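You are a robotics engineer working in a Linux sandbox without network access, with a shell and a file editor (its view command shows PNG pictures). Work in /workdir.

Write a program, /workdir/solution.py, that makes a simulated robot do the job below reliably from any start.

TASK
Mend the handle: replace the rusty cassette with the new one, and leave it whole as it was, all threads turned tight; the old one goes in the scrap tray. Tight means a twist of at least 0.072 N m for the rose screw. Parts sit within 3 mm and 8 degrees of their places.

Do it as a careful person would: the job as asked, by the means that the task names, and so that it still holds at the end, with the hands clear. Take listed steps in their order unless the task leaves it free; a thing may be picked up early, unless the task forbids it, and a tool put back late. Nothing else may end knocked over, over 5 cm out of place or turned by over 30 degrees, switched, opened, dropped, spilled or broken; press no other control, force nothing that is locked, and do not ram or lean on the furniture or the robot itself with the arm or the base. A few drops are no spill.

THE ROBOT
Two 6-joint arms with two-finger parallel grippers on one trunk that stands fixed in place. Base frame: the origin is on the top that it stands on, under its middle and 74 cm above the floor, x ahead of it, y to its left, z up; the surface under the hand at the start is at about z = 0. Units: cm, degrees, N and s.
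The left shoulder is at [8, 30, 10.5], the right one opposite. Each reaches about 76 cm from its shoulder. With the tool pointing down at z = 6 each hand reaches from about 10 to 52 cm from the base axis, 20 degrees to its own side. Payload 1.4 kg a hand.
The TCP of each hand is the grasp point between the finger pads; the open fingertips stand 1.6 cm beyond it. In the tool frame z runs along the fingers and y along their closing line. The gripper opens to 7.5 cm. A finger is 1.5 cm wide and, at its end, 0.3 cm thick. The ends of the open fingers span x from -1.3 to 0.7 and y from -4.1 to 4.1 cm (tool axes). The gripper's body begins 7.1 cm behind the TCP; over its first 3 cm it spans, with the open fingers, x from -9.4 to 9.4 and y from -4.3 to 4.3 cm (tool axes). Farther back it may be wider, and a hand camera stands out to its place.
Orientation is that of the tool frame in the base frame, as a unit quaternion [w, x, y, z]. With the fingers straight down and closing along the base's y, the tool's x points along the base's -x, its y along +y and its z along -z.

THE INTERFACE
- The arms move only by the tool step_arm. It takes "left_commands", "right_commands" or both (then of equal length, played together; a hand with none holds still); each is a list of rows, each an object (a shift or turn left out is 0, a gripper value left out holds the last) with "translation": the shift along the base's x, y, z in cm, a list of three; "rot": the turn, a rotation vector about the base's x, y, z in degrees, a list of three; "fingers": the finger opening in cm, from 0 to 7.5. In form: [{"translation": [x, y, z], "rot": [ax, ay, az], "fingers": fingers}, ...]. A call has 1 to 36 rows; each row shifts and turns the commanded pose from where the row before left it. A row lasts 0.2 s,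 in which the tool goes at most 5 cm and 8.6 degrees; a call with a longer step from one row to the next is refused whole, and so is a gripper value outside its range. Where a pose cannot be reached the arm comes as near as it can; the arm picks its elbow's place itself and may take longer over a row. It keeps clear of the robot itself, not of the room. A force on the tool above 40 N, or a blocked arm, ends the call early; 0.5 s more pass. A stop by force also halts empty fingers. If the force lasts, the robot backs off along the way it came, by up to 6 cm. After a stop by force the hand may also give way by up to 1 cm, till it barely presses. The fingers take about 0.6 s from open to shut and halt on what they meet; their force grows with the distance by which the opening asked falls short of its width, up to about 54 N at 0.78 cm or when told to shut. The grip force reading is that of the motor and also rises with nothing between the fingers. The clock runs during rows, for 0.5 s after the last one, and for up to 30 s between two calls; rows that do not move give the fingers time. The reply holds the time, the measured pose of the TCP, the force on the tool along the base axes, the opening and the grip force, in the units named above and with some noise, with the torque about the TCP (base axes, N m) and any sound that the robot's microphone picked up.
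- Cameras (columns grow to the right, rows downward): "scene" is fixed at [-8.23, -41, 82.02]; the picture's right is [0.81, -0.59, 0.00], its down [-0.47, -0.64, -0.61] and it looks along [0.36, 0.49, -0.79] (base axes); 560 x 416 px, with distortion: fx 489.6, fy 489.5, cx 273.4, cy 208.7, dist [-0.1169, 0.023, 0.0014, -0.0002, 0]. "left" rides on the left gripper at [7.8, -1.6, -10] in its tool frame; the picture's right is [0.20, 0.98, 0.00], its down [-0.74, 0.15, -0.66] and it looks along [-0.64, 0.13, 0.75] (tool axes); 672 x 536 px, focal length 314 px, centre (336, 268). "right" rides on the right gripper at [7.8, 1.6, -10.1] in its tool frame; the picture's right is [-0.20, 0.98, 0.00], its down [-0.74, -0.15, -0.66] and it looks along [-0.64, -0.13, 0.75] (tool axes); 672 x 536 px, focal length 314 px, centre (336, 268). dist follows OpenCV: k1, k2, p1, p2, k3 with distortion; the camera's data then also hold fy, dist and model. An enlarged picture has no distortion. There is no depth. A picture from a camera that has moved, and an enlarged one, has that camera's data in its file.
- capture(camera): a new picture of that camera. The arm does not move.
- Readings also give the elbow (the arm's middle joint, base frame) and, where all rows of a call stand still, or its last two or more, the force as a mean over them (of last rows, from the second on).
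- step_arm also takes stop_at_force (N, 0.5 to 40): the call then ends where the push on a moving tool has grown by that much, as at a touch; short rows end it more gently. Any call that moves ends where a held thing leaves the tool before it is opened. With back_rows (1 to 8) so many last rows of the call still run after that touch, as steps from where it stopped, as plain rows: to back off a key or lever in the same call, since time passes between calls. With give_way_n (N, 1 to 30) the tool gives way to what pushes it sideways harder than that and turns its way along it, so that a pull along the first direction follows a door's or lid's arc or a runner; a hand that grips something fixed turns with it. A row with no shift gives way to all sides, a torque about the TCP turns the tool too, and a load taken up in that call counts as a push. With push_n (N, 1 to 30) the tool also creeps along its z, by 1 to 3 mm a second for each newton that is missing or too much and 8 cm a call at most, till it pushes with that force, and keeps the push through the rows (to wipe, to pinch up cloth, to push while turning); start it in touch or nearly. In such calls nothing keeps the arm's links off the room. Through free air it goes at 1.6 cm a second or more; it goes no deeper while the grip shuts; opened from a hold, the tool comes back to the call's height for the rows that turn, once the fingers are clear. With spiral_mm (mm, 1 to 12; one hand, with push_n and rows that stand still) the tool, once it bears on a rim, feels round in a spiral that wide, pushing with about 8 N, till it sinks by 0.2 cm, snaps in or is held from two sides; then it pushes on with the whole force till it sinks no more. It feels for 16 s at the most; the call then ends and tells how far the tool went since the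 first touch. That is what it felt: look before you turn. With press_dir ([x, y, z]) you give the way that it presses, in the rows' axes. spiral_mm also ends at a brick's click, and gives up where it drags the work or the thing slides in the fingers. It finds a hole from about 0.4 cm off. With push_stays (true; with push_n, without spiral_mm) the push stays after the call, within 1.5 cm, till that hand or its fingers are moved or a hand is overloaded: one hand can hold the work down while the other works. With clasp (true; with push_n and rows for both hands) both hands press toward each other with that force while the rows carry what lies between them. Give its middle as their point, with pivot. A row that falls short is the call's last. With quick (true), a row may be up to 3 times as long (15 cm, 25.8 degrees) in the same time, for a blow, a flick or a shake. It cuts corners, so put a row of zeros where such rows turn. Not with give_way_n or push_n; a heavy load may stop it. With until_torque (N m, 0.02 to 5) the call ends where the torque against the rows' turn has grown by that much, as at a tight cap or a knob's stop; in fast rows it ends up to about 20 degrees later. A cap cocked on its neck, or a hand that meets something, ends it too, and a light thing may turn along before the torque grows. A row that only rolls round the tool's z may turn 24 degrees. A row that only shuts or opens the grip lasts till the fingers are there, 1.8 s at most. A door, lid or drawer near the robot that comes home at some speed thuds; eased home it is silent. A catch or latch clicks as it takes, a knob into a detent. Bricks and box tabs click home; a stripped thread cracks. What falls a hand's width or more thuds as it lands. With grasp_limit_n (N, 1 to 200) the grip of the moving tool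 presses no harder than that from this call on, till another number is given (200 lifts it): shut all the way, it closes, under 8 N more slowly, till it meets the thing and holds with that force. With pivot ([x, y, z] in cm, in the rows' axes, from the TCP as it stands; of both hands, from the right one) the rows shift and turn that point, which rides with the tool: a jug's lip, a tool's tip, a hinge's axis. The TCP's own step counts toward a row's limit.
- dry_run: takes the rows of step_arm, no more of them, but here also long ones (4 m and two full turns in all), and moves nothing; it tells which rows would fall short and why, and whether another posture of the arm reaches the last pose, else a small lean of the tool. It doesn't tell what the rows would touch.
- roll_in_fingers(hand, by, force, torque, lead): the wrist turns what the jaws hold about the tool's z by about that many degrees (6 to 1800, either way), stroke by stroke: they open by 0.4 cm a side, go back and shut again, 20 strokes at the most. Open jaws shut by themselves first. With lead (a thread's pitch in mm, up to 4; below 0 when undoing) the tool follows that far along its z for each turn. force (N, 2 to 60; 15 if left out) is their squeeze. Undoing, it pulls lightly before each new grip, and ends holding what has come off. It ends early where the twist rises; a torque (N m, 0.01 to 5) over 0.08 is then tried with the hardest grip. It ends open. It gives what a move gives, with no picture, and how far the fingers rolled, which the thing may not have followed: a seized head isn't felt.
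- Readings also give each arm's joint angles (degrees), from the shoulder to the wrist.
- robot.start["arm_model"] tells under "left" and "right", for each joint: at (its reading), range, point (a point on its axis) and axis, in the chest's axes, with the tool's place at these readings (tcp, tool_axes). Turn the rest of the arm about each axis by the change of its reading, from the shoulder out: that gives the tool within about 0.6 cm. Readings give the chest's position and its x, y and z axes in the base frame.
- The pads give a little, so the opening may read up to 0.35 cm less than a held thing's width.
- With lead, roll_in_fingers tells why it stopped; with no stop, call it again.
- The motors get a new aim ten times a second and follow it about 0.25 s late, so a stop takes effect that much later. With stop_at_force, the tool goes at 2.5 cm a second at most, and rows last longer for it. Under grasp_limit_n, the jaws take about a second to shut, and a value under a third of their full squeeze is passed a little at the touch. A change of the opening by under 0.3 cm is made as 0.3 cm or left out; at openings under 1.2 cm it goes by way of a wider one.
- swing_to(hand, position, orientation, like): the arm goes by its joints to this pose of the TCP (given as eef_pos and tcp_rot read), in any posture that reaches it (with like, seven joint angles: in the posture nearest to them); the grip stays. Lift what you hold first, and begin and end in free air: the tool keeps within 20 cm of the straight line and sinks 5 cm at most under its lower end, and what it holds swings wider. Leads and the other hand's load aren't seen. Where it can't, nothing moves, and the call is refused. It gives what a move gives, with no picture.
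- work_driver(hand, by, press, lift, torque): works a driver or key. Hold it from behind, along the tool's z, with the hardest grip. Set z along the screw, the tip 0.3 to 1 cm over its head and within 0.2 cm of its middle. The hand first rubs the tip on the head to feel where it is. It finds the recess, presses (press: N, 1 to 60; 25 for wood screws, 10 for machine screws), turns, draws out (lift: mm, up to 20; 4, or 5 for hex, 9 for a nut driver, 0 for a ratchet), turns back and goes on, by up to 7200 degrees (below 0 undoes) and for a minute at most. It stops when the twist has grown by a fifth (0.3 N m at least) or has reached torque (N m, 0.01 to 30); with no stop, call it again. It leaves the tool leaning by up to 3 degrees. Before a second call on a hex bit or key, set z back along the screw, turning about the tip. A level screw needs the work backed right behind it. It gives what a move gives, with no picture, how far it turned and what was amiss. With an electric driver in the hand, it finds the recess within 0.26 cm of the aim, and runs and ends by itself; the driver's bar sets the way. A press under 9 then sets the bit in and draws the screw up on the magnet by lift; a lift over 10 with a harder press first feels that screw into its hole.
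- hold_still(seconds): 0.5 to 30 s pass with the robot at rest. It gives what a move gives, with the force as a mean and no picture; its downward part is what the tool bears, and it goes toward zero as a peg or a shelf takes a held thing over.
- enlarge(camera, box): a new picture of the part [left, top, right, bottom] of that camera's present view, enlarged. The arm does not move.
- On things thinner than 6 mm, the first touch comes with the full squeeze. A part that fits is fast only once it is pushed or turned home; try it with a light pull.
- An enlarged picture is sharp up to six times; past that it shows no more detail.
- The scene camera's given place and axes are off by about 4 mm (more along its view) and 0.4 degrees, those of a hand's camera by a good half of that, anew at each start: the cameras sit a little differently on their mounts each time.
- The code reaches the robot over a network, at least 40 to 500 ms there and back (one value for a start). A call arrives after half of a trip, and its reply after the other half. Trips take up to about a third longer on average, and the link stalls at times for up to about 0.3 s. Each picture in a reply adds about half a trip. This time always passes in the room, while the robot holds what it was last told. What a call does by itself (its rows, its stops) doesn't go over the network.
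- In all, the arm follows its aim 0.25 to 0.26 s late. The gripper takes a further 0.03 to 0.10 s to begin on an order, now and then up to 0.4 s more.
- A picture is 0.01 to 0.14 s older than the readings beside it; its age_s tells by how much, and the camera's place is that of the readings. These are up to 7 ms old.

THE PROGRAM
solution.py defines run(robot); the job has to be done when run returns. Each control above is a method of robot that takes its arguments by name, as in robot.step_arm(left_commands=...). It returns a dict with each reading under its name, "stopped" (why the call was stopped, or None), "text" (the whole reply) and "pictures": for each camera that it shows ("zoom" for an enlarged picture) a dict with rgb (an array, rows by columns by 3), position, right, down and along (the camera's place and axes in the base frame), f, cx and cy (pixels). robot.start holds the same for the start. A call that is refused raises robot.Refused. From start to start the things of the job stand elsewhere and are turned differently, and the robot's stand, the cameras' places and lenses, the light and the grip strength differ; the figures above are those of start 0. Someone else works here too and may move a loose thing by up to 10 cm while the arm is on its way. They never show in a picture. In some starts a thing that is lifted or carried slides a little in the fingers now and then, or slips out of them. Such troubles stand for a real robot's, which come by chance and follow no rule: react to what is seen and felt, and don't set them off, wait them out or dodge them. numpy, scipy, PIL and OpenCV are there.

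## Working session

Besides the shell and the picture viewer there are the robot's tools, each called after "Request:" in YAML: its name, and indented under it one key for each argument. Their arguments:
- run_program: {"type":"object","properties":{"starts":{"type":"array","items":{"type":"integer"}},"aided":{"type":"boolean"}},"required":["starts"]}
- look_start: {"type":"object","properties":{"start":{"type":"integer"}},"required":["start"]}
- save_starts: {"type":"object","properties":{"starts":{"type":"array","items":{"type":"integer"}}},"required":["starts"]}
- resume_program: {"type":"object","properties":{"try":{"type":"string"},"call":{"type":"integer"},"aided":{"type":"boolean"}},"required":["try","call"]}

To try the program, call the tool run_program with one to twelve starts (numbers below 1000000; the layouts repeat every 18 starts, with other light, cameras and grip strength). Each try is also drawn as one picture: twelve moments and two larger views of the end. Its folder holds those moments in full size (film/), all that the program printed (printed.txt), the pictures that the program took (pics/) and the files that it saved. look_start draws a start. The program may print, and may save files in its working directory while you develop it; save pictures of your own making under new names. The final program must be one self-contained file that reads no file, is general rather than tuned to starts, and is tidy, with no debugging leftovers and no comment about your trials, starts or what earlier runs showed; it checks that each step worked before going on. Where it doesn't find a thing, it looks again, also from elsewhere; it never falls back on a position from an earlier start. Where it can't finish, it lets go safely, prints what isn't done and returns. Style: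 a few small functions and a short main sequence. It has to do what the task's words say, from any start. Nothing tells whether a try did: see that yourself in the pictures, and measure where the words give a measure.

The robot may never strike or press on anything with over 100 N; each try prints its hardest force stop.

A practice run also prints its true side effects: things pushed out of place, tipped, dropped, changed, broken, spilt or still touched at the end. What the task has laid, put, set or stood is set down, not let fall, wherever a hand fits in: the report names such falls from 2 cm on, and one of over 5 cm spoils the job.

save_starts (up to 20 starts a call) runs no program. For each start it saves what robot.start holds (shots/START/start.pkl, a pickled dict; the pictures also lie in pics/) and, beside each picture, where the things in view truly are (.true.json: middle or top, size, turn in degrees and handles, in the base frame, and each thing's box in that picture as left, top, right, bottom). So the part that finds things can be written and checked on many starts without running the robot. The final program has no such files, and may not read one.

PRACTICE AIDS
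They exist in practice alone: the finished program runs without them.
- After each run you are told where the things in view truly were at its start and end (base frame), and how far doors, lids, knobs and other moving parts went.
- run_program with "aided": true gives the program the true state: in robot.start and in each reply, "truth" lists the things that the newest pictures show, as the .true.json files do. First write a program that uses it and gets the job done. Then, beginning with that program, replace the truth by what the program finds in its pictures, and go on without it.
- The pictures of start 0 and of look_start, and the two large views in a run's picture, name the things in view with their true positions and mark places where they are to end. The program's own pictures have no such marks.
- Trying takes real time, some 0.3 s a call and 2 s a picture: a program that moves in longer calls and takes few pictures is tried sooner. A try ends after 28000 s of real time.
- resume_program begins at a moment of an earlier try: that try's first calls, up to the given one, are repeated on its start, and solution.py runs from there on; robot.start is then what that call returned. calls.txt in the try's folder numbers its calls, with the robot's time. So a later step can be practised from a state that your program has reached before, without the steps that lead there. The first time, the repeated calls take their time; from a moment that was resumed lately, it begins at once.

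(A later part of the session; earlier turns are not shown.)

```bash
cd /workdir && cat src/3_hand.py
```

```text
# ---------------------------------------------------------------- the arms

JOINTS = [0, 1, 3, 4, 5, 6]
# How far the readings may be off: joints, camera mount, base, sag and wrist, which last, and the
# play of the tool's pose, which changes with the posture.
DOUBT = np.r_[1, .7, 1.2, 3, 3, 4, [.17] * 3, [.2] * 3, 1.5, 1.5, .7, .5, [.3] * 3, [.06] * 3, [.2] * 3]
MOUNT, PLAY = slice(6, 12), slice(19, 25)
TRAVEL = 13.6               # at this height of the TCP, hand and load clear everything


class Hand:
    """One arm, which learns from its camera how far its readings are from the truth."""

    def __init__(self, robot, side):
        self.robot, self.side = robot, side
        model, chest = robot.start["arm_model"][side], np.array(robot.start["chest position"])
        self.axis, self.point, self.zero, self.range = (
            np.array(model[key])[JOINTS] for key in ("axis", "point", "at", "range"))
        self.point = self.point + chest
        axes = Rotation.from_matrix(np.transpose(model["tool_axes"])).as_matrix()
        self.rest = pose(model["tcp"] + chest, axes)
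        self.origin = np.zeros(3)
        self.error, self.cov, self.learnt_at = np.zeros(len(DOUBT)), np.diag(DOUBT ** 2), np.zeros(6)
        self.heard = ""
        self.take(robot.start)
        self.aim = self.read
        self.wide = self.view(robot.start["pictures"][side])

    def take(self, reply):
        w, x, y, z = reply[self.side + "_tcp_rot"]
        self.read = pose(reply[self.side + "_eef_pos"], Rotation.from_quat([x, y, z, w]).as_matrix())
        self.q = np.array(reply[self.side + "_joint angles"])[JOINTS]
        self.width = reply[self.side + "_grip_width"]
        self.force = np.array(reply.get(self.side + "_mean force", reply[self.side + "_force"]))
        self.twist = reply[self.side + "_moment"][2]
        self.heard += str(reply.get("heard", ""))
        self.stopped = reply.get("stopped")
        self.reply = reply  #DEV

    def chain(self, q):
        """The tool's pose at these joint angles, and each joint's axis and place."""
        T, axes, points = np.eye(4), [], []
        for axis, point, turn in zip(self.axis, self.point, q - self.zero):
            axes.append(T[:3, :3] @ axis)
            points.append(apply(T, point))
            T = T @ about(point, axis * turn)
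        return T @ self.rest, np.array(axes), np.array(points)

    def joints(self, read):
        """The joint angles for a pose, or None."""
        q, azimuth = self.zero.copy(), heading(read[:3, 3] - self.point[0])
        q[0], q[5] = azimuth * self.axis[0, 2], wrap(yaw_of(read) - azimuth) * self.axis[5, 2]
        for _ in range(12):
            T, axes, points = self.chain(q)
            miss = np.r_[read[:3, 3] - T[:3, 3], rotvec(read[:3, :3] @ T[:3, :3].T)]
            if abs(miss).max() < .01:
                return q
            J = np.r_[np.radians(np.cross(axes, T[:3, 3] - points)).T, axes.T]
            step = np.linalg.solve(J.T @ J + 1e-6 * np.eye(6), J.T @ miss)
            q = q + step * min(1, 25 / abs(step).max())
        return None

    def fading(self, q):
        keep = np.ones(len(DOUBT))
        keep[PLAY] = np.exp(-norm((q - self.learnt_at) * [1, 1, 1, 1, 1, .2]) / 15)
        return keep

    def true(self, read, q, error=None):
        """Where the tool truly is when it reads so."""
        e = self.error * self.fading(q) if error is None else error
        _, axes, points = self.chain(q)
        turns = e[:6].copy()
        turns[1] += e[15] * (norm(points[3, :2] - points[0, :2]) / 35 - 1)
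        T = pose(e[12:15] - self.origin)
        for axis, point, turn in zip(axes, points, turns):
            T = T @ about(point, axis * turn)
        T = T @ pose(e[16:19] @ [axes[4], np.cross(axes[5], axes[4]), axes[5]]) @ read
        return pose(T[:3, 3] + e[19:22], rot(e[22:25]) @ T[:3, :3])

    @property
    def tool(self):
        return self.true(self.read, self.q)

    @property
    def base(self):
        return self.point[0] - self.origin

    def order(self, goal):
        """The reading at which the tool truly is at the goal, and its joint angles or None."""
        read, q = pose(self.origin) @ goal, self.q
        for _ in range(2):
            read = read @ inv(self.true(read, q)) @ goal
            q = self.joints(read)
            if q is None:
                return read, None
        return read @ inv(self.true(read, q)) @ goal, q

    def reaches(self, goal, roll=6):
        """Whether the arm gets there with a bent elbow, short of its joints' ends and with so much roll to spare."""
        q = self.order(goal)[1]
        return q is not None and q[2] > 20 and np.all(abs(q - self.range.mean(1)) < np.ptp(self.range, axis=1) / 2 - [2, 2, 2, 2, 2, roll])

    def effort(self, goal):
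        """Grows with the reach and with the wrist's roll."""
        out = goal[:2, 3] - self.base[:2]
        return norm(out) / 2 + abs(wrap(yaw_of(goal) - heading(out))) / 15

    def within_reach(self, goal):
        """The goal, leant outward as far as the arm needs that."""
        x, y = unit(goal[:2, 3] - self.base[:2])
        for lean in range(0, 46, 3):
            leant = about(goal[:3, 3], [lean * y, -lean * x, 0]) @ goal
            if self.reaches(leant, roll=0):
                return leant
        raise Failed(f"the {self.side} hand cannot reach {goal[:3, 3].round(1)}")

    def hover(self, T, height):
        return self.within_reach(at_height(T, height))

    # ---- moving

    def step(self, rows, **options):
        """Plays rows while the other hand holds its pose. Tells whether they ran to the end."""
        for i in range(0, len(rows), 36):
            commands = {side + "_commands": [{}] * len(rows[i:i + 36]) for side in ("left", "right")}
            commands[self.side + "_commands"] = rows[i:i + 36]
            reply = self.robot.step_arm(**commands, **options)
            self.take(reply)
            if self.stopped or "out of reach" in reply["text"]:
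                print("   stop:", (reply["stopped"] or reply["text"].split("out of reach")[1].split("\n")[0])[:200 - 120 * bool(self.stopped)], self.tool[:3, 3])  #DEV
                self.aim = self.read
                return False
        return True

    def rows(self, goals, speed=2.5, turn=8.4):
        """The rows that lead straight from goal to goal."""
        rows = []
        for goal in goals:
            read = self.order(goal)[0]
            rows += rows_between(self.aim, read, speed, turn)
            self.aim = read
        return rows

    def follow(self, goals, speed=2.5, **options):
        return self.step(self.rows(goals, speed) + [{}], **options)

    def way(self, start, end, step):
        """The poses between two, so far apart at most in the angles of the first joints."""
        a, b = (self.order(self.within_reach(T))[1] for T in (start, end))
        count = int(max(abs(b - a) / np.minimum(step * np.array([1, 1, 1, 2, 2, 3]), 24))) + 2
        return [self.true(self.chain(q)[0], q) for q in np.linspace(a, b, count)]

    def go(self, rows):
        if not self.step(rows + [{}]):
            trouble = "has lost its load" if "left the tool" in str(self.stopped) else "was stopped"
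            raise Failed(f"the {self.side} hand {trouble} on its way")

    def travel(self, goal, fingers=None):
        """Up, across and down to the goal, leaning outward wherever the arm needs that."""
        goals = [self.within_reach(goal)]
        if norm((goal - self.tool)[:2, 3]) > 1.5 or abs(wrap(yaw_of(goal) - yaw_of(self.tool))) > 20:
            height = max(TRAVEL, goal[2, 3])
            way = self.way(at_height(self.tool, height), at_height(goal, height), 24)
            goals = [self.hover(T, height) for T in way] + goals
        rows = self.rows(goals, 3)
        if fingers is not None:
            rows[len(rows) // 2]["fingers"] = fingers
        self.go(rows)

    def move(self, goal, **options):
        return self.follow([goal], **options)

    def settle(self, goal, within=.07):
        """In free air: takes out what the soft joints have left of the way to the goal."""
        read = self.order(goal)[0]
        rows = rows_between(self.aim, read)
        self.aim = read
        if norm(rows[0]["translation"]) > .03 or norm(rows[0]["rot"]) > .2:
            self.step(rows + [{}])
        for gain in (.9, .7, .6):
            shift, turn = read[:3, 3] - self.read[:3, 3], rotvec(read[:3, :3] @ self.read[:3, :3].T)
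            if norm(shift) < within and norm(turn) < .7:
                break
            self.step(rows_between(pose(), nudge(gain * np.r_[shift, turn])) + [{}])

    def rise(self, height):
        self.move(self.hover(self.tool, max(height, self.tool[2, 3])), speed=.8)

    def stand_aside(self):
        """Folds the arm to its own side, where it is out of the other's way."""
        self.travel(flat(*self.base[:2], 0, 40 * np.sign(self.point[0, 1])) @ pose([24, 0, 15], down(0)), fingers=7.5)

    def grip(self, opening):
        self.step([{"fingers": opening}, {}, {}])

    # ---- seeing

    def view(self, picture):
        view = View(picture)
        view.mount = inv(self.read) @ view.T
        view.T = self.camera(view)
        return view

    def camera(self, view):
        return self.tool @ view.mount @ nudge(self.error[MOUNT])

    def look(self):
        self.wide = self.view(self.robot.capture(camera=self.side)["pictures"][self.side])
        return self.wide

    def zoom(self, points, margin):
        """An enlarged picture of the points and so many cm round them."""
        wide, points = self.wide, np.reshape(points, (-1, 3))
        wide.T = self.camera(wide)
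        pixels = np.clip(wide.project(points), 0, wide.size)
        span = np.ptp(pixels, axis=0) + 2 * margin * wide.scale(points.mean(0))
        half = wide.size / 2 * np.clip(max(span / wide.size), 1 / 6, .9)
        middle = np.clip((pixels.min(0) + pixels.max(0)) / 2, half, wide.size - half)
        box = [int(round(edge)) for edge in np.r_[middle - half, middle + half]]
        return self.view(self.robot.enlarge(camera=self.side, box=box)["pictures"]["zoom"])

    def learn(self, view, misfit):
        """Kalman update of the arm's errors by misfit(tool, camera), unless that is implausible."""
        keep = self.fading(self.q)
        root = np.linalg.cholesky(self.cov * np.outer(keep, keep) + np.diag(DOUBT ** 2 * (1 - keep ** 2) + 1e-10))

        def residuals(z):
            error = self.error * keep + root @ z
            tool = self.true(self.read, self.q, error)
            return np.r_[misfit(tool, tool @ view.mount @ nudge(error[MOUNT])), z]

        fit = least_squares(residuals, np.zeros(len(DOUBT)), method="lm", ftol=1e-3)
        self.cost = fit.cost  #DEV
        if fit.cost > 14:
            return False
        self.error, self.learnt_at = self.error * keep + root @ fit.x, self.q
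        self.cov = root @ inv(fit.jac.T @ fit.jac) @ root.T
        view.T = self.camera(view)
        return True

    def sight_door(self, first=False):
        """Corrects the arm's errors by the door's edges. Tells whether enough of them were seen."""
        view = self.look()
        before = self.tool  #DEV
        if first:
            view.T = inv(match_door(view, grid(*[np.arange(-5, 5, .5)] * 2, [0], [-8, -4, 0, 4, 8]))) @ view.T
        edges = door_edges(view, 24 if first else 10)
        for kept in [edges] + [edges[:i] + edges[i + 1:] for i in range(len(edges))]:
            if len(kept) >= (3 if first else 2) and self.learn(view, lambda _, camera: edge_misfit(camera, kept)):
                print("   door", self.side, len(kept), "of", len(edges), round(self.cost, 1), self.tool[:3, 3] - before[:3, 3], rotvec(self.tool[:3, :3] @ before[:3, :3].T))  #DEV
                return True
        print("   door NOT SEEN", self.side, len(edges)); dump("nodoor", self, view)  #DEV
        return False

    def turn_to(self, goal):
        """Under a sideways load, which the readings do not show: turns the tool as the goal, by the door's edges."""
        def residuals(x):
            camera = pose(x[:3]) @ about(tool[:3, 3], x[3:]) @ view.T
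            return np.r_[edge_misfit(camera, edges) if edges else [], x / [.1, .1, .1, .4, .4, .4]]

        for _ in range(6):
            view, tool = self.look(), self.tool
            edges = door_edges(view, 10)
            bend = least_squares(residuals, np.zeros(6), loss="soft_l1").x
            turn = rotvec(goal[:3, :3] @ tool[:3, :3].T) - bend[3:]
            print("   turn", len(edges), "read", (tool - goal)[:3, 3], "bend", bend, "turn", turn, self.force); self.turn = turn  #DEV
            if norm(turn[:2]) < .22 and abs(turn[2]) < .5:
                break
            self.step(rows_between(pose(), nudge(np.r_[0, 0, 0, turn])) + [{}])

    def sight_tip(self, side):
        """Corrects the camera's place on the hand by one fingertip."""
        corner = np.array([.57, side * (self.width / 2 + .15), TIP])
        view = self.zoom(apply(self.tool, corner), 0)
        pixel = fingertip(view)
        dump("tip", self, view)  #DEV
        return pixel is not None and self.learn(
            view, lambda tool, camera: (view.project(apply(tool, corner), camera) - pixel) / 2.5)


def rows_between(a, b, longest=4.5, widest=8.4):
    shift, turn = b[:3, 3] - a[:3, 3], rotvec(b[:3, :3] @ a[:3, :3].T)
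    count = int(max(norm(shift) / longest, norm(turn) / widest)) + 1
    return [{"translation": (shift / count).tolist(), "rot": (turn / count).tolist()} for _ in range(count)]
```

```bash
cd /workdir && sed -n 1,370p src/4_job.py
```

```text
# ---------------------------------------------------------------- the things

# Table, door, latch, tabs, screw stand and spindle.
FIXED = [(np.eye(4), *solid) for solid in [
    (0, 0, 0, 0, 200, -.4), (-7, 7, -6, 15, 0, DOOR_TOP - .4), (-1.5, 1.5, -7.6, -6, 0, 3), (-9.4, 9.4, 3, 6, 0, 1),
    (7.5, 14.5, -15.5, -12.5, .3, 1.9), (-.4, .4, -.4, .4, 0, SPINDLE_TOP)]]
FINGER = np.array([[x, thick * side, z] for z, thick, back, front in [
    (1.6, .35, -.6, .6), (.4, .6, -1.5, .7), (-1, 1.1, -2.8, 1), (-2.5, 1.8, -4, 1.5), (-4, 2.5, -5, 2)]
    for x in np.linspace(back, front, 5) for side in (0, 1)])
BODY = grid(np.linspace(-9.4, 9.4, 20), np.linspace(-4.3, 4.3, 9), [-7.1])
CAMERA = np.array([7.8, 0, -10])
LIGHT, NARROW, WIDE = .65, 1.45, 3   # openings round a screw: a light grip, between strokes, and at first
ABOVE_SCREW = PLATE_TOP + 1.3   # the fingertips' height between two strokes
SLIPS = [pose([0, 0, out]) @ about(np.array([0, 0, 1.2]), [0, tip, 0])   # how a part may have moved in the fingers
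         for out in (0, .4, .8, 1.2) for tip in (0, -6, 6, -12, 12, -20, 20)]
SPINDLE_PLAY = .035         # of the plate, each way
HEAD = .87                  # a screw head's width
PUSH = .4                   # aimed so far beyond its play, the plate lies against the spindle
PLAY_OPEN = 1.4             # the fingers come round a part with so much to spare


def near(A, B, period, within=.3):
    """Whether two poses are the same, to so much on the spindle and twice that elsewhere."""
    return (norm((A - B)[:3, 3]) < within * (1 if on_spindle(B) else 3)
            and abs(wrap(yaw_of(A) - yaw_of(B), period)) < (8 if on_spindle(B) else 16))


def hand_points(opening):
    finger = FINGER + [0, opening / 2, 0]
    return np.r_[finger, finger * [1, -1, 1], BODY]


def clear(points, solids, margin=.25):
    return not any(((outside(apply(inv(T), points), *box) < radius + margin) & (points[:, 2] < top + .05)).any()
                   for T, *box, radius, top in solids)


def workable(tool):
    """Whether the fingers point down more or less, and close on the level."""
    return tool[2, 2] < -.6 and abs(tool[2, 1]) < .33


def way_out(T):
    """How far a part at T has to go straight up to be free."""
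    return SPINDLE_TOP + .4 - T[2, 3] if on_spindle(T) else 3


def grasps(part, T):
    """The tool's poses in the frame of a part at T, in groups by their lean: from above, then from its side or back."""
    for lean in (0, 7, 14, 21, 28) + (-14, -28, 45, -45) * int(tilt_of(T) > 10):
        tips = [0, 0, part.tip + .55 * np.sin(np.radians(abs(lean)))]
        yield [pose(tips, down(yaw, lean)) @ pose([0, 0, -TIP]) for yaw in part.yaws]
    for lean in (90, 70, 110, 135, 180) * int(tilt_of(T) > 45):
        yield [pose([0, 0, min(1.2, part.height / 2)], down(yaw, lean * way)) @ pose([0, 0, .4 - TIP])
               for yaw in ((0, 180) if any(part.box) else part.yaws) for way in (1, -1)]


def rolled(part, places, roll):
    """The places on the door with the part rolled over by so much, either way and about any of its diameters."""
    body, turns = np.concatenate(part.bodies), [flat(0, 0, 0, -yaw) for yaw in ((0,) if any(part.box) else part.yaws)]
    for place, way, turn in product(places, (1, -1), turns):
        T = place @ about(np.array([0, 0, part.height - .7]), [0, way * roll, 0]) @ turn
        points = apply(T, body)
        yield raised(T, DOOR_TOP - points[outside(points, -7.5, 7.5, -6, 15) == 0, 2].min())


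def spots(places, z, yaws=range(0, 360, 30)):
    return [flat(x, y, z, yaw) for x, y in places for yaw in yaws]


def corners():
    """Places on the door's corners where the plate's screws hang free on both sides."""
    inward = np.sign(DOOR.mean(0) - DOOR)
    return [flat(*(corner + .56 * way), heading(way) + turn) for corner, way in zip(DOOR, inward) for turn in (0, 180)]


def hanging(view, T):
    """How far each screw in the plate at T hangs from where it is lifted out of its thread."""
    return np.array(screw_heads(view, T, TIGHT_TOP - DOOR_TOP - 1))[:, :2] + SPINDLE_PLAY


def fit_of(offsets):
    """The plate's yaw that brings its screws over their threads, and what is left, in shares of what they bear."""
    x, y = offsets[0] - offsets[1]
    yaw = np.degrees(x / np.ptp(SCREWS))
    return yaw, np.max(abs(np.r_[offsets.mean(0) - SPINDLE_PLAY * abs(yaw) / 6, y, yaw]) / [.045, .045, .045, 4])


def retried(work):
    """Lets work on a screw begin anew from above when it fails."""
    def tries(job, *args):
        for _ in range(3):
            try:
                return work(job, *args)
            except Failed as trouble:
                print(f"A screw: {trouble}.")
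                job.hand.grip(max(job.hand.width, NARROW))
                job.hand.rise(11)
        raise Failed("a screw could not be turned")
    return tries


# ---------------------------------------------------------------- the work

class Job:
    def __init__(self, robot):
        self.robot = robot
        self.hands = [Hand(robot, side) for side in ("left", "right")]
        self.hand = self.hands[1]   # the one at work
        self.load = None        # the part that it was last to move
        self.held = None        # that part's pose in the tool's frame while it is held
        *self.parts, self.tray = handle_parts()
        self.lever, self.cover, self.plate, self.rusty, self.new = self.parts
        for part in self.parts[:4]:
            part.T = part.mounted()[0]
        self.origin = None      # of the door's frame
        self.sighted = None     # the yaw at a screw for which the hand's errors are known
        self.tried = []         # poses of the tool that something was in the way of
        self.view = None        # the last close look

    # ---- hands

    def use(self, hand):
        if hand is not self.hand:
            self.hand.stand_aside()
        self.hand = hand

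    def use_nearest(self, point):
        if self.held is None:
            self.use(min(self.hands, key=lambda hand: norm(point - hand.base[:2]) - 8 * (hand is self.hand)))

    def withdraw(self):
        """Sets down what is still held, lets go and takes the hand away."""
        if self.held is not None:
            with suppress(Failed):
                self.park(self.load)
        hand = self.hand
        if self.held is not None:
            hand.move(raised(hand.tool, -hand.tool[2, 3]), speed=.4, stop_at_force=8)
        hand.grip(min(7.5, hand.width + .7))
        with suppress(Failed):
            hand.rise(TRAVEL)
            hand.stand_aside()

    def look_at(self, point, turn=0, short=2):
        """Takes the hand to where its camera looks down on the point."""
        hand = self.hand
        towards = np.r_[min(point[0], 12), point[1]] - hand.base[:2]
        spot = hand.base[:2] + unit(towards) * np.clip(norm(towards) - short, 15, 44)
        hand.travel(pose([*spot, 15], down(heading(towards) + turn, 8)))

    # ---- finding things

    def survey(self):
        """Finds the door, and lets each hand learn its errors by it."""
        scene = View(self.robot.start["pictures"]["scene"])
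        self.origin = match_door(scene, grid(np.arange(15, 45, .7), np.arange(-35, 25, .7), [0], [0]))[:3, 3]
        print("door", self.origin, true_things("rose cover"))  #DEV
        for hand in self.hands:
            hand.origin = self.origin
        for hand in self.hands:
            self.use(hand)
            hand.grip(7.5)
            seen, tips = 0, [side for side in (1, -1) if not hand.sight_tip(side)]
            for turn, short in ((0, 4), (45, 2), (-45, 2), (20, 8), (-20, 0), (0, 10)):
                self.look_at([0, 4.5], turn, short)
                seen += hand.sight_door(first=not seen)
                tips = [side for side in tips if not hand.sight_tip(side)]
                if seen >= 3 and not tips:
                    break
            print("   tips left", tips, hand.error[MOUNT])  #DEV
            if not seen:
                raise Failed(f"the {hand.side} hand does not see the door")

    def close_look(self, part, T, others=(), reach=1, turn=10, least=.47):
        """The part's pose near T, or near one of the other guesses, by an enlarged picture; or None."""
        self.view = view = self.hand.zoom(apply(T, np.concatenate(part.bodies)), reach + .3)
        found = part.measure(view, chain([T], others), reach, turn, least)
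        report(self, part, view, T, found)  #DEV
        return found

    def spot(self, part):
        """Looks for the part from where the hand is. Tells whether it was found."""
        view, known = self.hand.look(), part.T is not None
        report(self, part, view, None, None)  #DEV
        guesses = part.likely(view, resting(part, self.origin, yaw_of(part.T) if known else 0))
        if known:
            guesses = [T for T in (part.T, *part.mounted()[:1]) if view.shows(view.project(T[:3, 3]))] + guesses
        for T in guesses:
            T = self.close_look(part, T, part.tumbled(view, T) if known else (), 1.2, 44 if part is self.plate else 90)
            if T is not None and all(other.likeness(view, T) < part.likeness(view, T) + .2
                                     for other in self.parts if abs(other.radius - part.radius) < .2):
                part.T = T
                return True
        return False

    def find(self, part, turn=0):
        """Looks for the part where it was or seems to be, then all over the table."""
        scene = View(self.robot.capture(camera="scene")["pictures"]["scene"])
        scene.T = pose(-self.origin) @ scene.T
        hints = [T[:2, 3] for T in (part.T, *part.likely(scene, resting(part, self.origin))[:1]) if T is not None]
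        table = grid([16, 28, 40], np.arange(-40, 40, 14)) - self.origin[:2]
        for point in hints + sorted(table, key=lambda point: norm(point - (hints + [0])[0])):
            self.use_nearest(point)
            self.look_at(point, turn)
            self.hand.sight_door()
            if self.spot(part):
                return
        raise Failed(f"the {part.name} cannot be found")

    def locate(self, part):
        T = self.close_look(part, part.T)
        if T is None:
            raise Failed("it is not where it was")
        part.T = T

    def see_held(self, part):
        """Notes how the part truly sits in the fingers."""
        first, *others = (self.hand.tool @ slip @ self.held for slip in SLIPS)
        T = self.close_look(part, first, others, .25, least=.57)
        if T is not None:
            self.held = inv(self.hand.tool) @ T

    # ---- planning

    def others(self, part):
        return [other for other in self.parts if other is not part and other.T is not None]

    def solids(self, part):
        """What stands in the way of a hand that moves the part."""
        pole = (pose(-self.origin), 0, 0, 0, 0, 5.5, 99)
        walls = [] if self.tray.T is None else [(self.tray.T, *box, .1, self.tray.height) for box in (
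            (-6, 6, 5, 5), (-6, 6, -5, -5), (6, 6, -5, 5), (-6, -6, -5, 5))]
        return FIXED + [pole] + walls + [other.solid() for other in self.others(part)]

    def parking(self, part):
        """The free places on the door at which the part can be left."""
        if part is self.lever:
            places = spots([(-5.6, -8), (5.6, -8)], .8, [0])
        elif part is self.plate:
            places = corners()
        else:
            places = spots([(4, 7), (-4, 7), (0, 11.8)], DOOR_TOP, range(0, 360, 30))
        body = part.band(-9, 0, .4)
        for room in (5, 2, 0):  # for the hand that takes the new cassette
            solids = [(other.T, *other.box, other.radius + room * (other is self.new), 99)
                      for other in self.others(part) if not on_spindle(other.T)]
            if free := [place for place in places if clear(apply(place, body), solids, .5)]:
                return free
        raise Failed("there is no room for it")

    def cost(self, hand, tool):
        """The effort of a pose of the tool, which is more where it was tried in vain."""
        return hand.effort(tool) + 6 * sum(norm((tool - tried)[:3, 3]) < 1 and norm(tool[:, 0] - tried[:, 0]) < .4
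                                           for tried in self.tried)

    def usable(self, hand, part, T, G, spare=1):
        """Whether the hand, with the grasp G, can take the part up from T or leave it there."""
        tool = T @ G
        farther = pose(spare * np.r_[unit(tool[:2, 3] - hand.base[:2]), 0]) @ tool
        lift = TRAVEL - tool[2, 3] if part is self.plate and spare > 0 else way_out(T)
        return (workable(tool) and (tilt_of(G) > 145 or not on_spindle(T))
                and clear(apply(tool, hand_points(2 * part.radius + PLAY_OPEN)), self.solids(part), .3 * spare)
                and norm(apply(tool, CAMERA)[:2] - hand.base[:2]) > 9 + spare
                and all(hand.reaches(each, 5 + 4 * spare) for each in (tool, raised(farther, lift))))

    def plans(self, part, T, places):
        """The hands and grasps that can take a part from T to one of the places, the easiest first."""
        for group in grasps(part, T):
            ways = [(hand, G) for hand, G in product(self.hands, group) if workable(T @ G)]
            for hand, G in sorted(ways, key=lambda way: self.cost(way[0], T @ way[1]) + min(
                    way[0].effort(place @ way[1]) for place in places)):
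                if self.usable(hand, part, T, G) and any(self.usable(hand, part, place, G) for place in places):
                    yield hand, G

    def stops(self, part, places):
        """The places; then spots on the door from which a new grip takes the part to one of them, or nearer to upright."""
        yield places
        for spot in self.parking(part):
            if next(self.plans(part, spot, places), None):
                yield [spot]
        for roll in (70, 90, 180) * int(tilt_of(part.T) > 45):
            yield list(rolled(part, self.parking(part), roll))

    def choose_grasp(self, part, places):
        for goals in self.stops(part, places):
            for way in self.plans(part, part.T, goals):
                return way
        raise Failed("no hand can take it where it has to go")

    def choose_place(self, part, places):
        G = inv(self.held)
        for goals in chain(self.stops(part, places), [self.parking(part)]):
            for place in sorted(goals, key=lambda place: self.cost(self.hand, place @ G)):
                if self.usable(self.hand, part, place, G, spare=0):
                    return place
        raise Failed("the hand cannot put it down anywhere")

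    # ---- moving parts

    def bring(self, part, places, within=.3):
        """Takes the part to one of the places(), through whatever happens to it on the way."""
        self.load, self.tried, laid, balks = part, [], False, 0
        for _ in range(12):
            try:
                if self.held is None:
                    if (laid or part is self.new) and any(near(part.T, T, part.period, within) for T in places()):
                        return
                    self.pick(part, places())
                    balks = 0
                if self.held is not None:
                    laid = False
                    self.put(part, self.choose_place(part, places() if balks < 2 else self.parking(part)))
                    laid = True
            except Failed as trouble:
                print(f"The {part.name}: {trouble}.")
                balks += 1
                self.recover(part, (-40, 0, 40)[balks % 3])
                if isinstance(trouble, Stuck) and part is self.plate:
                    for y in SCREWS:
                        self.undo(y, THREAD - 2)
        raise Failed(f"the {part.name} could not be moved")

    def park(self, part):
        self.bring(part, lambda: self.parking(part))

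    def mount(self, part):
        self.bring(part, part.mounted)

    def mount_plate(self):
        for _ in range(6):
            self.centre_screws()
            try:
                return self.mount(self.plate)
            except Askew as trouble:
                print(f"The plate: {trouble}.")
                self.park(self.plate)
        raise Failed("the screws do not enter their threads")

    def scrap(self, part):
        def places():
            middle = self.tray.T[:2, 3]
            return spots([middle + .8 * unit(hand.base[:2] - middle) for hand in self.hands], .4)

        self.bring(part, places, .7)

    def holds(self, part):
        return self.held is not None and abs(self.hand.width - 2 * part.radius) < .5

    def recover(self, part, turn):
        """Comes straight up, and looks for the part with the hand so turned, unless it is still in the fingers."""
        hand = self.hand
        hand.step([{}] * 4)
        if not self.holds(part):
            self.held = None
            hand.grip(min(7.5, 2 * part.radius + PLAY_OPEN))
        hand.rise(11)
        if self.held is None:
            self.find(part, turn)

    def pick(self, part, places):
        """Takes the part up, unless it turns out to lie otherwise than was planned for."""
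        hand, G = self.choose_grasp(part, places)
        print("PLAN", part.name, hand.side, "yaw", round(yaw_of(part.T @ G)), "lean", round(180 - tilt_of(G)), TRUTH.get("t"), "call", TRUTH.get("n"))  #DEV
        self.use(hand)
        self.tried.append(part.T @ G)
        hand.travel(raised(part.T @ G, way_out(part.T)), fingers=min(7.5, 2 * part.radius + PLAY_OPEN))
        self.tried.pop()
        hand.sight_door()
        expected = part.T
```

```bash
cd /workdir && sed -n 371,720p src/4_job.py
```

```text
        self.locate(part)
        if not near(part.T, expected, part.period, .4):
            return
        goal = part.T @ G
        hand.settle(raised(goal, min(way_out(part.T), part.height + .3)), .12)
        self.lower(goal, .45)
        hand.settle(goal)
        hand.grip(0)
        print("   gripped", hand.width, hand.force, (inv(goal) @ hand.tool)[:3, 3])  #DEV
        self.held = inv(G)
        if not self.holds(part):
            raise Failed("it is not between the fingers")
        if part is self.plate and on_spindle(part.T):
            self.lift_screws()
        for force in (40, 40) if part.snaps else (15, 25):
            if hand.move(raised(goal, way_out(part.T)), speed=.8, stop_at_force=force) or not self.holds(part):
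                break
        else:
            hand.move(goal, speed=.4, stop_at_force=8)
            self.held = None
            raise Stuck("it does not come off")
        print("   lifted", hand.width, hand.force, (inv(raised(goal, way_out(part.T))) @ hand.tool)[:3, 3])  #DEV
        if not self.holds(part):
            raise Failed("it has slipped out of the fingers")

    def lower(self, goal, slack, beyond=0):
        """Goes down to the goal. A stop on the way may be the joints' friction, so it tries again."""
        for force in (8, 8, 12):
            self.hand.move(raised(goal, -beyond), speed=.4, stop_at_force=force)
            print("   lowered", self.hand.force, (self.hand.tool - goal)[:3, 3], rotvec(self.hand.tool[:3, :3] @ goal[:3, :3].T))  #DEV
            if (self.hand.tool - goal)[2, 3] < slack:
                return
        self.tried.append(goal)
        raise Failed("something is in the way down")

    def carry(self, part, goal):
        """Takes the held part to the tool's goal slowly and low, so that it cannot fall far."""
        hand, solids = self.hand, self.solids(part) + [(np.eye(4), 0, 0, 0, 0, 200, DOOR_TOP)]
        points = np.r_[hand_points(hand.width), apply(self.held, part.underside())]
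        way = hand.way(hand.tool, goal, 2)
        heights = [next((z for z in np.arange(5, TRAVEL, .3) if clear(apply(at_height(T, z - .7), points), solids, .6)), TRAVEL)
                   for T in way]
        print("   carry", np.array(heights))  #DEV
        goals = [hand.hover(T, z) for T, z in zip(way, ndimage.maximum_filter1d(heights, 3))]
        hand.go(hand.rows(goals + [hand.within_reach(goal)], 1.5))

    def put(self, part, place):
        hand = self.hand
        print("   to", place[:3, 3], round(yaw_of(place)), "yaw", round(yaw_of(place @ inv(self.held))), TRUTH.get("t"), "call", TRUTH.get("n"))  #DEV
        self.carry(part, raised(place, way_out(place) + .5) @ inv(self.held))
        hand.sight_door()
        if part is self.rusty and place[2, 3] < DOOR_TOP:
            place = pose(self.tray_shift()) @ place
        self.see_held(part)
        goal = place @ inv(self.held)
        if not self.holds(part) or not self.usable(hand, part, place, inv(self.held), spare=-.5):
            raise Failed("it has slid in the fingers")
        hand.settle(raised(goal, way_out(place) - .1 if on_spindle(place) else 2), .05)
        if part is self.plate and on_spindle(place):
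            goal = self.lower_screws(place)
        if part.snaps and on_spindle(place):
            self.snap_home(goal)
        else:
            self.lower(goal, .25 if on_spindle(place) else .8, beyond=.2)
            hand.move(raised(goal, max(0, (hand.tool - goal)[2, 3])))
        part.T, self.held = place, None
        hand.grip(min(7.5, 2 * part.radius + PLAY_OPEN))
        hand.move(raised(goal, way_out(place)))
        self.locate(part)
        if part is self.plate and on_spindle(place) and not all(self.stands(LOOSE_TOP)):
            raise Askew("a screw has missed its thread")

    def lift_screws(self):
        """Lifts the plate level and in a corner of its play, so that it takes both screws up in a known place."""
        hand = self.hand
        self.see_held(self.plate)
        seen = hand.tool @ self.held
        goal = flat(*seen[:3, 3], 180 * round(yaw_of(seen) / 180)) @ pose([PUSH, PUSH, .22]) @ inv(self.held)
        hand.move(goal)
        hand.turn_to(goal)
        screws(hand, "lift", True)  #DEV
        hand.move(raised(goal, 1.2), speed=.65)

    def lower_screws(self, place):
        """Lowers the plate in the same corner till its screws are in. Gives the tool's goal."""
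        hand = self.hand
        self.lower(raised(place, 3) @ inv(self.held), .3)
        for height in (1.9, 1.15):
            self.see_held(self.plate)
            yaw, amiss = fit_of(hanging(self.view, hand.tool @ self.held))
            print("   own", *hanging(self.view, hand.tool @ self.held) - SPINDLE_PLAY, "yaw", round(yaw, 1), "amiss", round(amiss, 2))  #DEV
            if not amiss < 1.25:
                raise Askew("its screws do not hang right")
            goal = place @ flat(PUSH, PUSH, 0, yaw) @ inv(self.held)
            self.lower(raised(goal, height), .3)
            hand.turn_to(goal)
        self.close_look(self.plate, hand.tool @ self.held); dump("last", hand, hand.look(), goal=goal, held=self.held); screws(hand, "drop", True)  #DEV
        hand.move(raised(goal, .18), speed=1)
        dump("down", hand, hand.look(), goal=goal, held=self.held)  #DEV
        return goal

    def tray_shift(self):
        """How far the tray under the hand is from where it was taken to be."""
        expected = self.tray.T
        found = self.close_look(self.tray, expected)
        if found is not None:
            self.tray.T = found
        elif not self.spot(self.tray):
            self.find(self.tray)
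            raise Failed("the tray was not under it")
        if not near(self.tray.T, expected, 180, .7):
            raise Failed("the tray has moved")
        return (self.tray.T - expected)[:3, 3]

    def snap_home(self, goal):
        """Presses harder and harder till the part is heard to snap."""
        hand = self.hand
        hand.heard = ""
        self.lower(goal, .8, beyond=.2)
        for depth in np.arange(1, 3, .3):
            pressed = hand.move(raised(goal, -depth), speed=.2)
            print("   pressed", hand.force, (hand.tool - goal)[:3, 3], hand.width)  #DEV
            if "snap" in hand.heard or not pressed:
                break
        hand.move(raised(hand.tool, .1))
        if "snap" not in hand.heard:
            raise Failed("it does not snap home")

    # ---- screws

    def centre_screws(self):
        """Sees to it that the screws hang rightly in the parked plate."""
        gap = .3
        for _ in range(12):
            self.find(self.plate)
            offsets = hanging(self.view, self.plate.T)
            print("   hang", *offsets, np.round(fit_of(offsets), 2))  #DEV
            if fit_of(offsets)[1] < 1:
                return
            if not any(near(self.plate.T, corner, 180, .13) for corner in corners()):
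                self.park(self.plate)
            elif not np.isnan(offsets).any():
                worse = norm(offsets * [1, 2], axis=1).argmax()
                with suppress(Failed):
                    gap = self.push_screw(worse, offsets[worse], gap)
        raise Failed("the screws do not hang rightly in the plate")

    def push_screw(self, index, offset, gap):
        """Closes the fingers farther and farther, so high over the plate, till one has pushed the head into place.

        Gives the gap for the next time: more if they dragged the plate, and less if they missed the head."""
        plate, way = self.plate, -unit(offset)
        spot = [*[0, SCREWS[index]] + .3 * way - SPINDLE_PLAY, plate.height + gap + TIP]
        ways = [(hand, pose(spot, down(heading(way) + turn))) for hand in self.hands for turn in (90, -90)]
        ways = [(hand, G) for hand, G in ways if hand.reaches(plate.T @ G)
                and clear(apply(plate.T @ G, hand_points(WIDE)), self.solids(plate))]
        if not ways:
            raise Failed("no hand reaches the screw")
        hand, G = min(ways, key=lambda way: way[0].effort(plate.T @ way[1]) - 3 * (way[0] is self.hand))
        self.use(hand)
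        hand.travel(raised(plate.T @ G, 2), fingers=WIDE)
        hand.sight_door()
        self.locate(plate)
        hand.settle(flat(*plate.T[:3, 3] + [0, 0, .6], yaw_of(plate.T)) @ G)
        self.locate(plate)
        hand.settle(flat(*plate.T[:3, 3], yaw_of(plate.T)) @ G, .05)
        opening, before = HEAD + 2 * (.3 + .1), plate.T
        for _ in range(8):
            hand.step([{"fingers": opening + more} for more in (1.05, .7, .35, 0)] + [{}, {"fingers": WIDE}, {}])
            self.locate(plate)
            left = -hanging(self.view, plate.T)[index] @ way
            print("   pushed", round(opening, 2), round(left, 3), hanging(self.view, plate.T)[index], (inv(plate.T @ G) @ hand.tool)[:3, 3])  #DEV
            dragged = norm((plate.T - before)[:2, 3]) > .16
            if dragged or not left > .015:
                break
            opening = max(opening - 1.8 * left, HEAD + .1)
        hand.rise(hand.tool[2, 3] + 2)
        return gap + .07 * dragged - .07 * (opening == HEAD + .1 and left > norm(offset) / 2 and not dragged)

    def choose_stroke(self, y):
        """Takes the hand that can turn farthest at the screw. Gives the yaws of its stroke to the left."""
        def stroke(hand):
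            runs = groupby(range(-88, 89, 8), lambda yaw: hand.reaches(at_screw(y * 1.4, yaw, ABOVE_SCREW)))
            return max((list(run) for reached, run in runs if reached), key=len, default=[])

        self.use(max(self.hands, key=lambda hand: len(stroke(hand)) + 2 * (hand is self.hand)))
        yaws = stroke(self.hand)
        if len(yaws) < 6:
            raise Failed("no hand reaches the screws")
        return steps(yaws[0], yaws[-1])

    def feel_plate(self, y, yaw):
        """Lowers the fingers round the screw. Gives the height at which they touch the plate."""
        hand, self.sighted = self.hand, None
        hand.travel(at_screw(y, yaw, SPINDLE_TOP + 1.5), fingers=WIDE)
        hand.sight_door()
        way = [hand.within_reach(at_screw(y, yaw, z)) for z in (SPINDLE_TOP + .3, 7.6)]
        hand.follow(way, speed=.5, stop_at_force=10)
        hand.settle(way[-1], .05)
        hand.move(at_screw(y, yaw, PLATE_TOP + .4), speed=.3, stop_at_force=8)
        level = np.inf
        for force in (4, 4, 6):
            hand.move(at_screw(y, yaw, PLATE_TOP - .5), speed=.1, stop_at_force=force)
            print("   touch", hand.force, hand.tool[:3, 3])  #DEV
            level = min(level, hand.tool[2, 3] - TIP)
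            if level < PLATE_TOP + .17:
                break
        if abs(level - PLATE_TOP) > .33:
            raise Failed("the fingers do not come down round the screw")
        return level

    def stroke(self, y, yaws, z, pace=25, grip=0, press=0, **options):
        """Grips the screw with the tips at height z and turns it through the yaws. Tells whether it held it."""
        hand = self.hand
        self.roll_back(y, yaws[0])
        if self.sighted != yaws[0]:
            hand.sight_door()
            hand.settle(at_screw(y, yaws[0], ABOVE_SCREW))
        rows = hand.rows([at_screw(y, yaws[0], z)], .8) + [{}, {}, {"fingers": grip}]
        turn = [at_screw(y, yaw, z - press) for yaw in yaws[1:]]
        if pace > 8:
            hand.step(rows + hand.rows(turn, turn=pace) + [{}], quick=True)
        elif hand.step(rows + [{}]):
            hand.step(hand.rows(turn, turn=pace) + [{}], **options)
        print("    ", (hand.tool - at_screw(y, 0, z))[:3, 3], round(z, 2), hand.force, hand.twist, hand.width, TRUTH["t"])  #DEV
        self.sighted = yaws[0] if max(.55, grip + .06) < hand.width < 1 else None
        return self.sighted is not None

    def roll_back(self, y, yaw):
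        """Lets go and turns to the yaw, above the screw and away from the spindle."""
        hand = self.hand
        yaws, goal = steps(wrap(yaw_of(hand.tool) - 90 * np.sign(y)), yaw), at_screw(y, yaw, ABOVE_SCREW)
        rows = [{"fingers": max(hand.width, NARROW)}] + hand.rows([at_screw(y * 1.05, yaws[0], ABOVE_SCREW)]) + [{}]
        rows += hand.rows([at_screw(y * 1.4, yaw, ABOVE_SCREW) for yaw in yaws[1:]], turn=25)
        hand.step(rows + hand.rows([goal]) + [{"fingers": NARROW}], quick=True)
        print("  | back", (hand.tool - goal)[:3, 3], hand.force, end="")  #DEV
        if norm((hand.tool - goal)[:3, 3]) > .2 or abs((inv(goal) @ hand.tool)[1, 3]) > .12:
            hand.settle(goal, .1)

    def spin(self, y, yaws, level, out, turns):
        """Turns a screw that stands out by so many turns. After a missed grip it starts from square on.

        One that comes free is held lightly and pressed down, so that it stays in the mouth of its thread."""
        way, misses = np.sign(yaws[-1] - yaws[0]), 0
        while turns > 0:
            stroke = yaws[np.argmax(abs(yaws) < 52):] if out < .3 or misses else yaws
            care = dict(grip=LIGHT * (out > THREAD - .8), press=.25) if way > 0 and out > .3 else {}
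            if self.stroke(y, stroke, level + np.clip(PITCH * out, 0, .3), **care):
                turns, out, misses = turns - np.ptp(stroke) / 360, out + way * np.ptp(stroke) / 360, 0
            elif (misses := misses + 1) > 2:
                raise Failed("the fingers have lost the screw")

    def leave_screw(self, y, yaws):
        self.roll_back(y, square_on(yaws))
        way = [self.hand.within_reach(at_screw(y * 1.4, square_on(yaws), z)) for z in (7, 10)]
        self.hand.follow(way, stop_at_force=15)

    def stands(self, top):
        """For each screw, whether it is seen upright in its hole with its top at that height."""
        self.use_nearest(np.zeros(2))
        self.hand.travel(pose([-2, 0, 13], down(0)))
        self.hand.sight_door()
        view = self.hand.zoom([[0, y, top] for y in SCREWS], 1.5)
        dump("heads", self.hand, view, top=top, plate=np.eye(4))  #DEV
        offsets = screw_heads(view, np.eye(4), top)
        print("HEADS", top, offsets); screws(self.hand, "truly", True)  #DEV
        return [norm(offset) < .12 for offset in offsets]

    @retried
    def undo(self, y, out=0):
        yaws = self.choose_stroke(y)
        print("SCREW", y, self.hand.side, yaws[0], yaws[-1], TRUTH.get("t"), "call", TRUTH.get("n"))  #DEV
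        level = self.feel_plate(y, square_on(yaws))
        self.spin(y, yaws, level, out, THREAD + .8 - out)
        self.stroke(y, square_on(yaws, 20) + np.array([5, -20, -20, 20]), level + .35, pace=8)   # into the thread's mouth
        self.leave_screw(y, yaws)

    @retried
    def tighten(self, y):
        """Runs the screw down, and turns on till the fingers slip."""
        yaws = self.choose_stroke(y)[::-1]
        print("SCREW", y, self.hand.side, yaws[0], yaws[-1], TRUTH.get("t"), "call", TRUTH.get("n"))  #DEV
        level = self.feel_plate(y, square_on(yaws))
        self.spin(y, yaws, level, THREAD - .3, THREAD - 1)
        firm, stops = yaws[np.argmax(abs(yaws) < 52):], 0
        for _ in range(int(4 * 360 / np.ptp(firm))):
            held = self.stroke(y, firm, level + .05, pace=8, until_torque=1.6 * TIGHT)
            stops = stops + 1 if held and self.hand.stopped else 0
            if stops == 2:
                break
        else:
            raise Failed("the screw does not get tight")
        self.stroke(y, firm[:4], level + .05, pace=5)
        self.leave_screw(y, yaws)
        if not self.stands(TIGHT_TOP)[SCREWS.index(y)]:
            raise Failed("the screw's head is not down on the plate")


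def square_on(yaws, room=12):
    return np.clip(0, yaws.min() + room, yaws.max() - room)


def steps(a, b):
    return np.linspace(a, b, int(abs(b - a) / 24) + 2)


def at_screw(y, yaw, z):
    """The tool with its tips at height z round a screw. At yaw 0 the fingers' slim side faces the spindle."""
    return pose([0, y, z + TIP], down(90 * np.sign(y) + yaw))


def run(robot):
    robot = Spy(robot)  #DEV
    job = Job(robot)
    STATE["job"] = job  #DEV
    plan = [
        ("find the door", job.survey),
        ("find the new cassette", job.find, job.new),
        ("find the scrap tray", job.find, job.tray),
        ("pull off the lever", job.park, job.lever),
        ("pull off the cover", job.park, job.cover),
        ("undo the first screw", job.undo, SCREWS[0]),
        ("undo the second screw", job.undo, SCREWS[1]),
        ("lift off the plate", job.park, job.plate),
        ("scrap the rusty cassette", job.scrap, job.rusty),
        ("fit the new cassette", job.mount, job.new),
        ("fit the plate", job.mount_plate),
        ("tighten the first screw", job.tighten, SCREWS[0]),
        ("tighten the second screw", job.tighten, SCREWS[1]),
        ("press on the cover", job.mount, job.cover),
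        ("press on the lever", job.mount, job.lever)]
    for done, (_, step, *things) in enumerate(plan):
        try:
            step(*things)
        except (Failed, robot.Refused) as trouble:
            print(f"Not done, as {trouble}: " + ", ".join(name for name, *_ in plan[done:]) + ".")
            break
    job.withdraw()
```

```bash
cd /workdir && cat t51.py && cat src/dev.py src/dev_end.py && cat drop.py x16.py dl.sh && ls runs | tail -30
```

```text
# last cover/lever states of bench runs: what does the finder make of the last wide picture, and is there a plan?
from t49 import *
import itertools
parts = {p.name: p for p in handle_parts()}
n = 0
for arg in sys.argv[1:]:
    run, _, k = arg.partition(":")
    fs = sorted(glob.glob(f"runs/{run}/d*_*.pkl"), key=lambda f: int(re.search(r"/d(\d+)", f)[1]))
    i = [j for j, f in enumerate(fs) if "wide" in f][int(k or -1)]
    d, v = load(fs[i]); part = parts[d["part"]]
    tr = [(np.array(t["centre"]) - d["origin"], t["tilt"]) for t in d["truth"] or [] if part.name in t["name"] and "centre" in t]
    print(run, part.name, "truth", tr)
    body = np.concatenate(part.bodies); mid = (body.min(0) + body.max(0)) / 2; best = None
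    for f in itertools.takewhile(lambda f: "locate" in f, fs[i + 1:i + 6]):
        z, zv = load(f); hyp = [z["T"]] + list(part.tumbled(v, z["T"]))
        sh = [max([s for _, s in part.fits(zv, T, 1.2, 90, 1)], default=0) for T in hyp]
        T = part.measure(zv, iter(hyp), 1.2, 90, .47)
        print("    ", z["T"][:3, 3], " ".join(f"{tilt_of(h):.0f}:{s:.2f}" for h, s in zip(hyp, sh)), "->", None if T is None else (apply(T, mid), round(tilt_of(T))))
        if T is not None: draw(v, part, [T], f"tmp/tu{n}.png", T); n += 1; break
import pickle, copy, time
np.set_printoptions(precision=2, suppress=True, linewidth=200)
import builtins
def print(*a, **k):
    if "OFFLINE" in globals(): return builtins.print(*a, **k)
    with open("log.txt", "a") as f: builtins.print(*a, **k, file=f)
    if a and str(a[0]).startswith(("The ", "A screw", "Not done", "RESULT")): builtins.print(*a, **k)
DUMPS = [0]
TRUTH = {}
def dump(name, hand, view, **more):
    DUMPS[0] += 1
    v = dict(view.__dict__); v["log"] = cv2.imencode(".png", np.rint(np.exp(view.log) - 8).clip(0, 255).astype(np.uint8))[1]
    v = {k: x for k, x in v.items() if k in ("T", "f", "centre", "size", "log", "mount")}
    pickle.dump(dict(view=v, tool=hand.tool, side=hand.side, width=hand.width, origin=hand.origin, error=hand.error, truth=TRUTH.get("now"), **more), open(f"d{DUMPS[0]:03d}_{name}.pkl", "wb"))
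class Spy:
    def __init__(s, robot): s.r = robot; s.start = pickle.load(open(f'/workdir/runs/{RESUME[0]}/start.pkl', 'rb')) if RESUME else robot.start; pickle.dump(dict(s.start), open('start.pkl', 'wb')); s.Refused = robot.Refused; s.n = 0; TRUTH["start"] = robot.start.get("truth")
    def __getattr__(s, name):
        def call(**k):
            r = getattr(s.r, name)(**k); s.n += 1
            if "truth" in r and r.get("pictures"): TRUTH["now"] = r["truth"]; TRUTH.setdefault("last", {t["name"]: t for t in TRUTH["start"] or []}).update({t["name"]: t for t in r["truth"]})
            if r.get("heard"): print("   HEARD", r["heard"], "at", r.get("time_s"))
            if "time_s" in r: TRUTH["t"] = r["time_s"]
            TRUTH["n"] = s.n
            return r
        return call
def true_things(word):
    return [(t["centre"], t["yaw"], t.get("tilt")) for t in TRUTH.get("now") or [] if word in t["name"] and "centre" in t]
STATE = {}
NAMES = {"lever": "door lever", "cover": "rose cover", "plate": "rose plate", "tray": "scrap tray"}
def spindle():
    c = [t for t in TRUTH["start"] if t["name"] == "rose cover"][0]["centre"]
    return np.array([c[0], c[1], 0])
def true_pose(name, truth=None):
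    for t in truth or TRUTH.get("now") or []:
        if t["name"] == NAMES.get(name, name) and "centre" in t:
            T = flat(*(np.r_[t["centre"][:2], t["foot_top_z"][0]] - spindle()), t["yaw"] + (0 if name == "tray" else 90))
            return T @ pose([0, -4.93, 0]) if name == "lever" else T
EXPERIMENT = None
RESUME = None   # (run folder, step)
def _checkpoints():
    depth, count = [0], [0]
    def wrap_(f):
        def g(job, *a, **k):
            if depth[0]: return f(job, *a, **k)
            count[0] += 1
            if RESUME and count[0] == 1:
                wides = {h.side: h.wide for h in job.hands}
                s = pickle.load(open(f"/workdir/runs/{RESUME[0]}/step{RESUME[1]:02d}.pkl", "rb"))
                for h, d in zip(job.hands, s["hands"]): h.__dict__.update(d)
                for p, T in zip(job.parts + [job.tray], s["parts"]): p.T = T
                job.__dict__.update(s["job"]); job.hand = None if s["hand"] is None else job.hands[s["hand"]]
                TRUTH.update(s["truth"]); job.robot.n = TRUTH["n"]
                for h in job.hands: h.wide = wides[h.side]
            if RESUME and count[0] < RESUME[1]: return
            pickle.dump(dict(hands=[{k: v for k, v in h.__dict__.items() if k not in ("robot", "reply")} | {"wide": None} for h in job.hands], parts=[p.T for p in job.parts + [job.tray]], truth=TRUTH,
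                job={k: v for k, v in job.__dict__.items() if k in ("origin", "held")}, hand=None if job.hand is None else job.hands.index(job.hand)), open(f"step{count[0]:02d}.pkl", "wb"))
            print(f"=== STEP {count[0]} {getattr(f, 'n', f.__name__)} after call {TRUTH.get('n')} t {TRUTH.get('t')}")
            depth[0] += 1
            if RESUME and count[0] > RESUME[-1]: raise SystemError
            try: return (EXPERIMENT or f)(job, *a, **k)
            finally: depth[0] -= 1
        return g
    for n in ("survey", "find", "bring", "undo", "tighten", "mount_plate"): setattr(Job, n, wrap_(getattr(Job, n)))
def report(job, part, view, T, found):
    true = true_pose(part.name) if TRUTH.get("start") else None
    dump("wide" if T is None else "held" if job.held is not None and part is not job.tray else "locate", job.hand, view, part=part.name, T=T, found=found, true=true)
    if T is None: return
    show = lambda A: None if A is None else f"{A[:3, 3]} {yaw_of(A):.0f}"
    print("   see", part.name, show(T), "->", None if found is None else f"{(found - T)[:3, 3]} {rotvec(found[:3, :3] @ T[:3, :3].T).round(1)}", np.round(getattr(part, "share", 0), 2),
          "| err", None if found is None or true is None else f"{(found - true)[:3, 3].round(1)} {wrap(yaw_of(found) - yaw_of(true), part.period):.0f}", true_things(NAMES.get(part.name, part.name)) if found is None else "")
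def screws(hand, note, pic=False):
    if not TRUTH.get("start"): return
    hand.zoom([0, 0, 5.5], 3.5)
    S = spindle()
    print(f"{note:14s}", [((np.array(t["centre"]) - S).round(2).tolist(), t["tilt"], t["foot_top_z"][0]) + ((t["yaw"],) if "screw" not in t["name"] or pic else ()) for t in TRUTH["now"] if t["name"] in ("rose screw", "rose plate", "new cassette")], hand.force)
_checkpoints()
_run = globals().get("_run", run)
def run(robot):
    try: _run(robot); print("RESULT ended", TRUTH["t"])
    except Failed as e: print("RESULT failed", e, TRUTH["t"])
    except Exception as e:
        import traceback
        print(traceback.format_exc()); print("RESULT CRASH", repr(e)[:100], TRUTH.get("t"))
import random
DROP = {"armed": False}
_carry = Job.carry
def _dropping(job, part, goal):
    hand = job.hand
    if DROP["armed"]:
        DROP["armed"] = False
        def go(rows):
            del hand.go
            far = np.cumsum([norm(r["translation"]) + .3 for r in rows])
            k = int(np.searchsorted(far, DROP["rng"].uniform(0, far[-1])))
            rows = rows[:k + 3]
            rows[min(k, len(rows) - 1)]["fingers"] = min(7.5, hand.width + 1.5)
            hand.step(rows + [{}] * 2); hand.aim = hand.read
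            at = (hand.tool @ job.held)[:3, 3]
            hand.step([{}] * 6)
            r = job.robot.capture(camera="scene")["truth"] + job.robot.capture(camera=hand.side)["truth"]
            seen = {(t["name"][-5:], tuple((np.array(t["centre"]) - job.origin).round(1).tolist()), t["tilt"]) for t in r if t["name"] == NAMES.get(part.name, part.name) or part is job.plate and t["name"] == "rose screw"}
            print("DROP", part.name, "at", at.round(1), "call", TRUTH["n"], sorted(seen))
            job.held = None
            raise Failed("dropped on purpose")
        hand.go = go
    _carry(job, part, goal)
Job.carry = _dropping
def arm(job):
    DROP.setdefault("rng", random.Random(int(job.origin.sum() * 1e4) + SEED)); DROP["armed"] = True
SEED = 0
def _run(robot):
    robot = Spy(robot); job = Job(robot); STATE["job"] = job
    job.survey(); job.find(job.new); job.find(job.tray)
    for round in range(2):
        for step, part in [(job.park, job.lever), (job.park, job.cover), (job.mount, job.cover), (job.mount, job.lever)]:
            if part is job.cover or step == job.mount or round: arm(job)
            step(part); print("DONE", part.name)
_print = print
def print(*a, **k):
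    if str(a[0]).startswith("The "): a = ("* " + a[0],)
    _print(*a, **k)
for d in "$@"; do echo "-- $d"; grep -hE "^DROP|^DONE|^\* The|^PLAN" runs/$d/log.txt | grep -v purpose | sed -E "s/ call [0-9]+//; s/\('(cover|lever)', //; s/(lean -?[0-9]+) .*/\1/; s/\* The [a-z]+: /!/" | cut -c1-70 | tr '\n' '|'; echo; done
112_start320
112_start321
113_start319
114_start322
114_start323
114_start324
114_start325
114_start326
114_start327
114_start328
114_start329
114_start330
114_start331
114_start332
114_start333
115_start324
116_start0
116_start1
116_start2
116_start3
116_start4
116_start5
116_start6
116_start7
117_start0
117_start1
117_start3
117_start4
117_start5
117_start7
```

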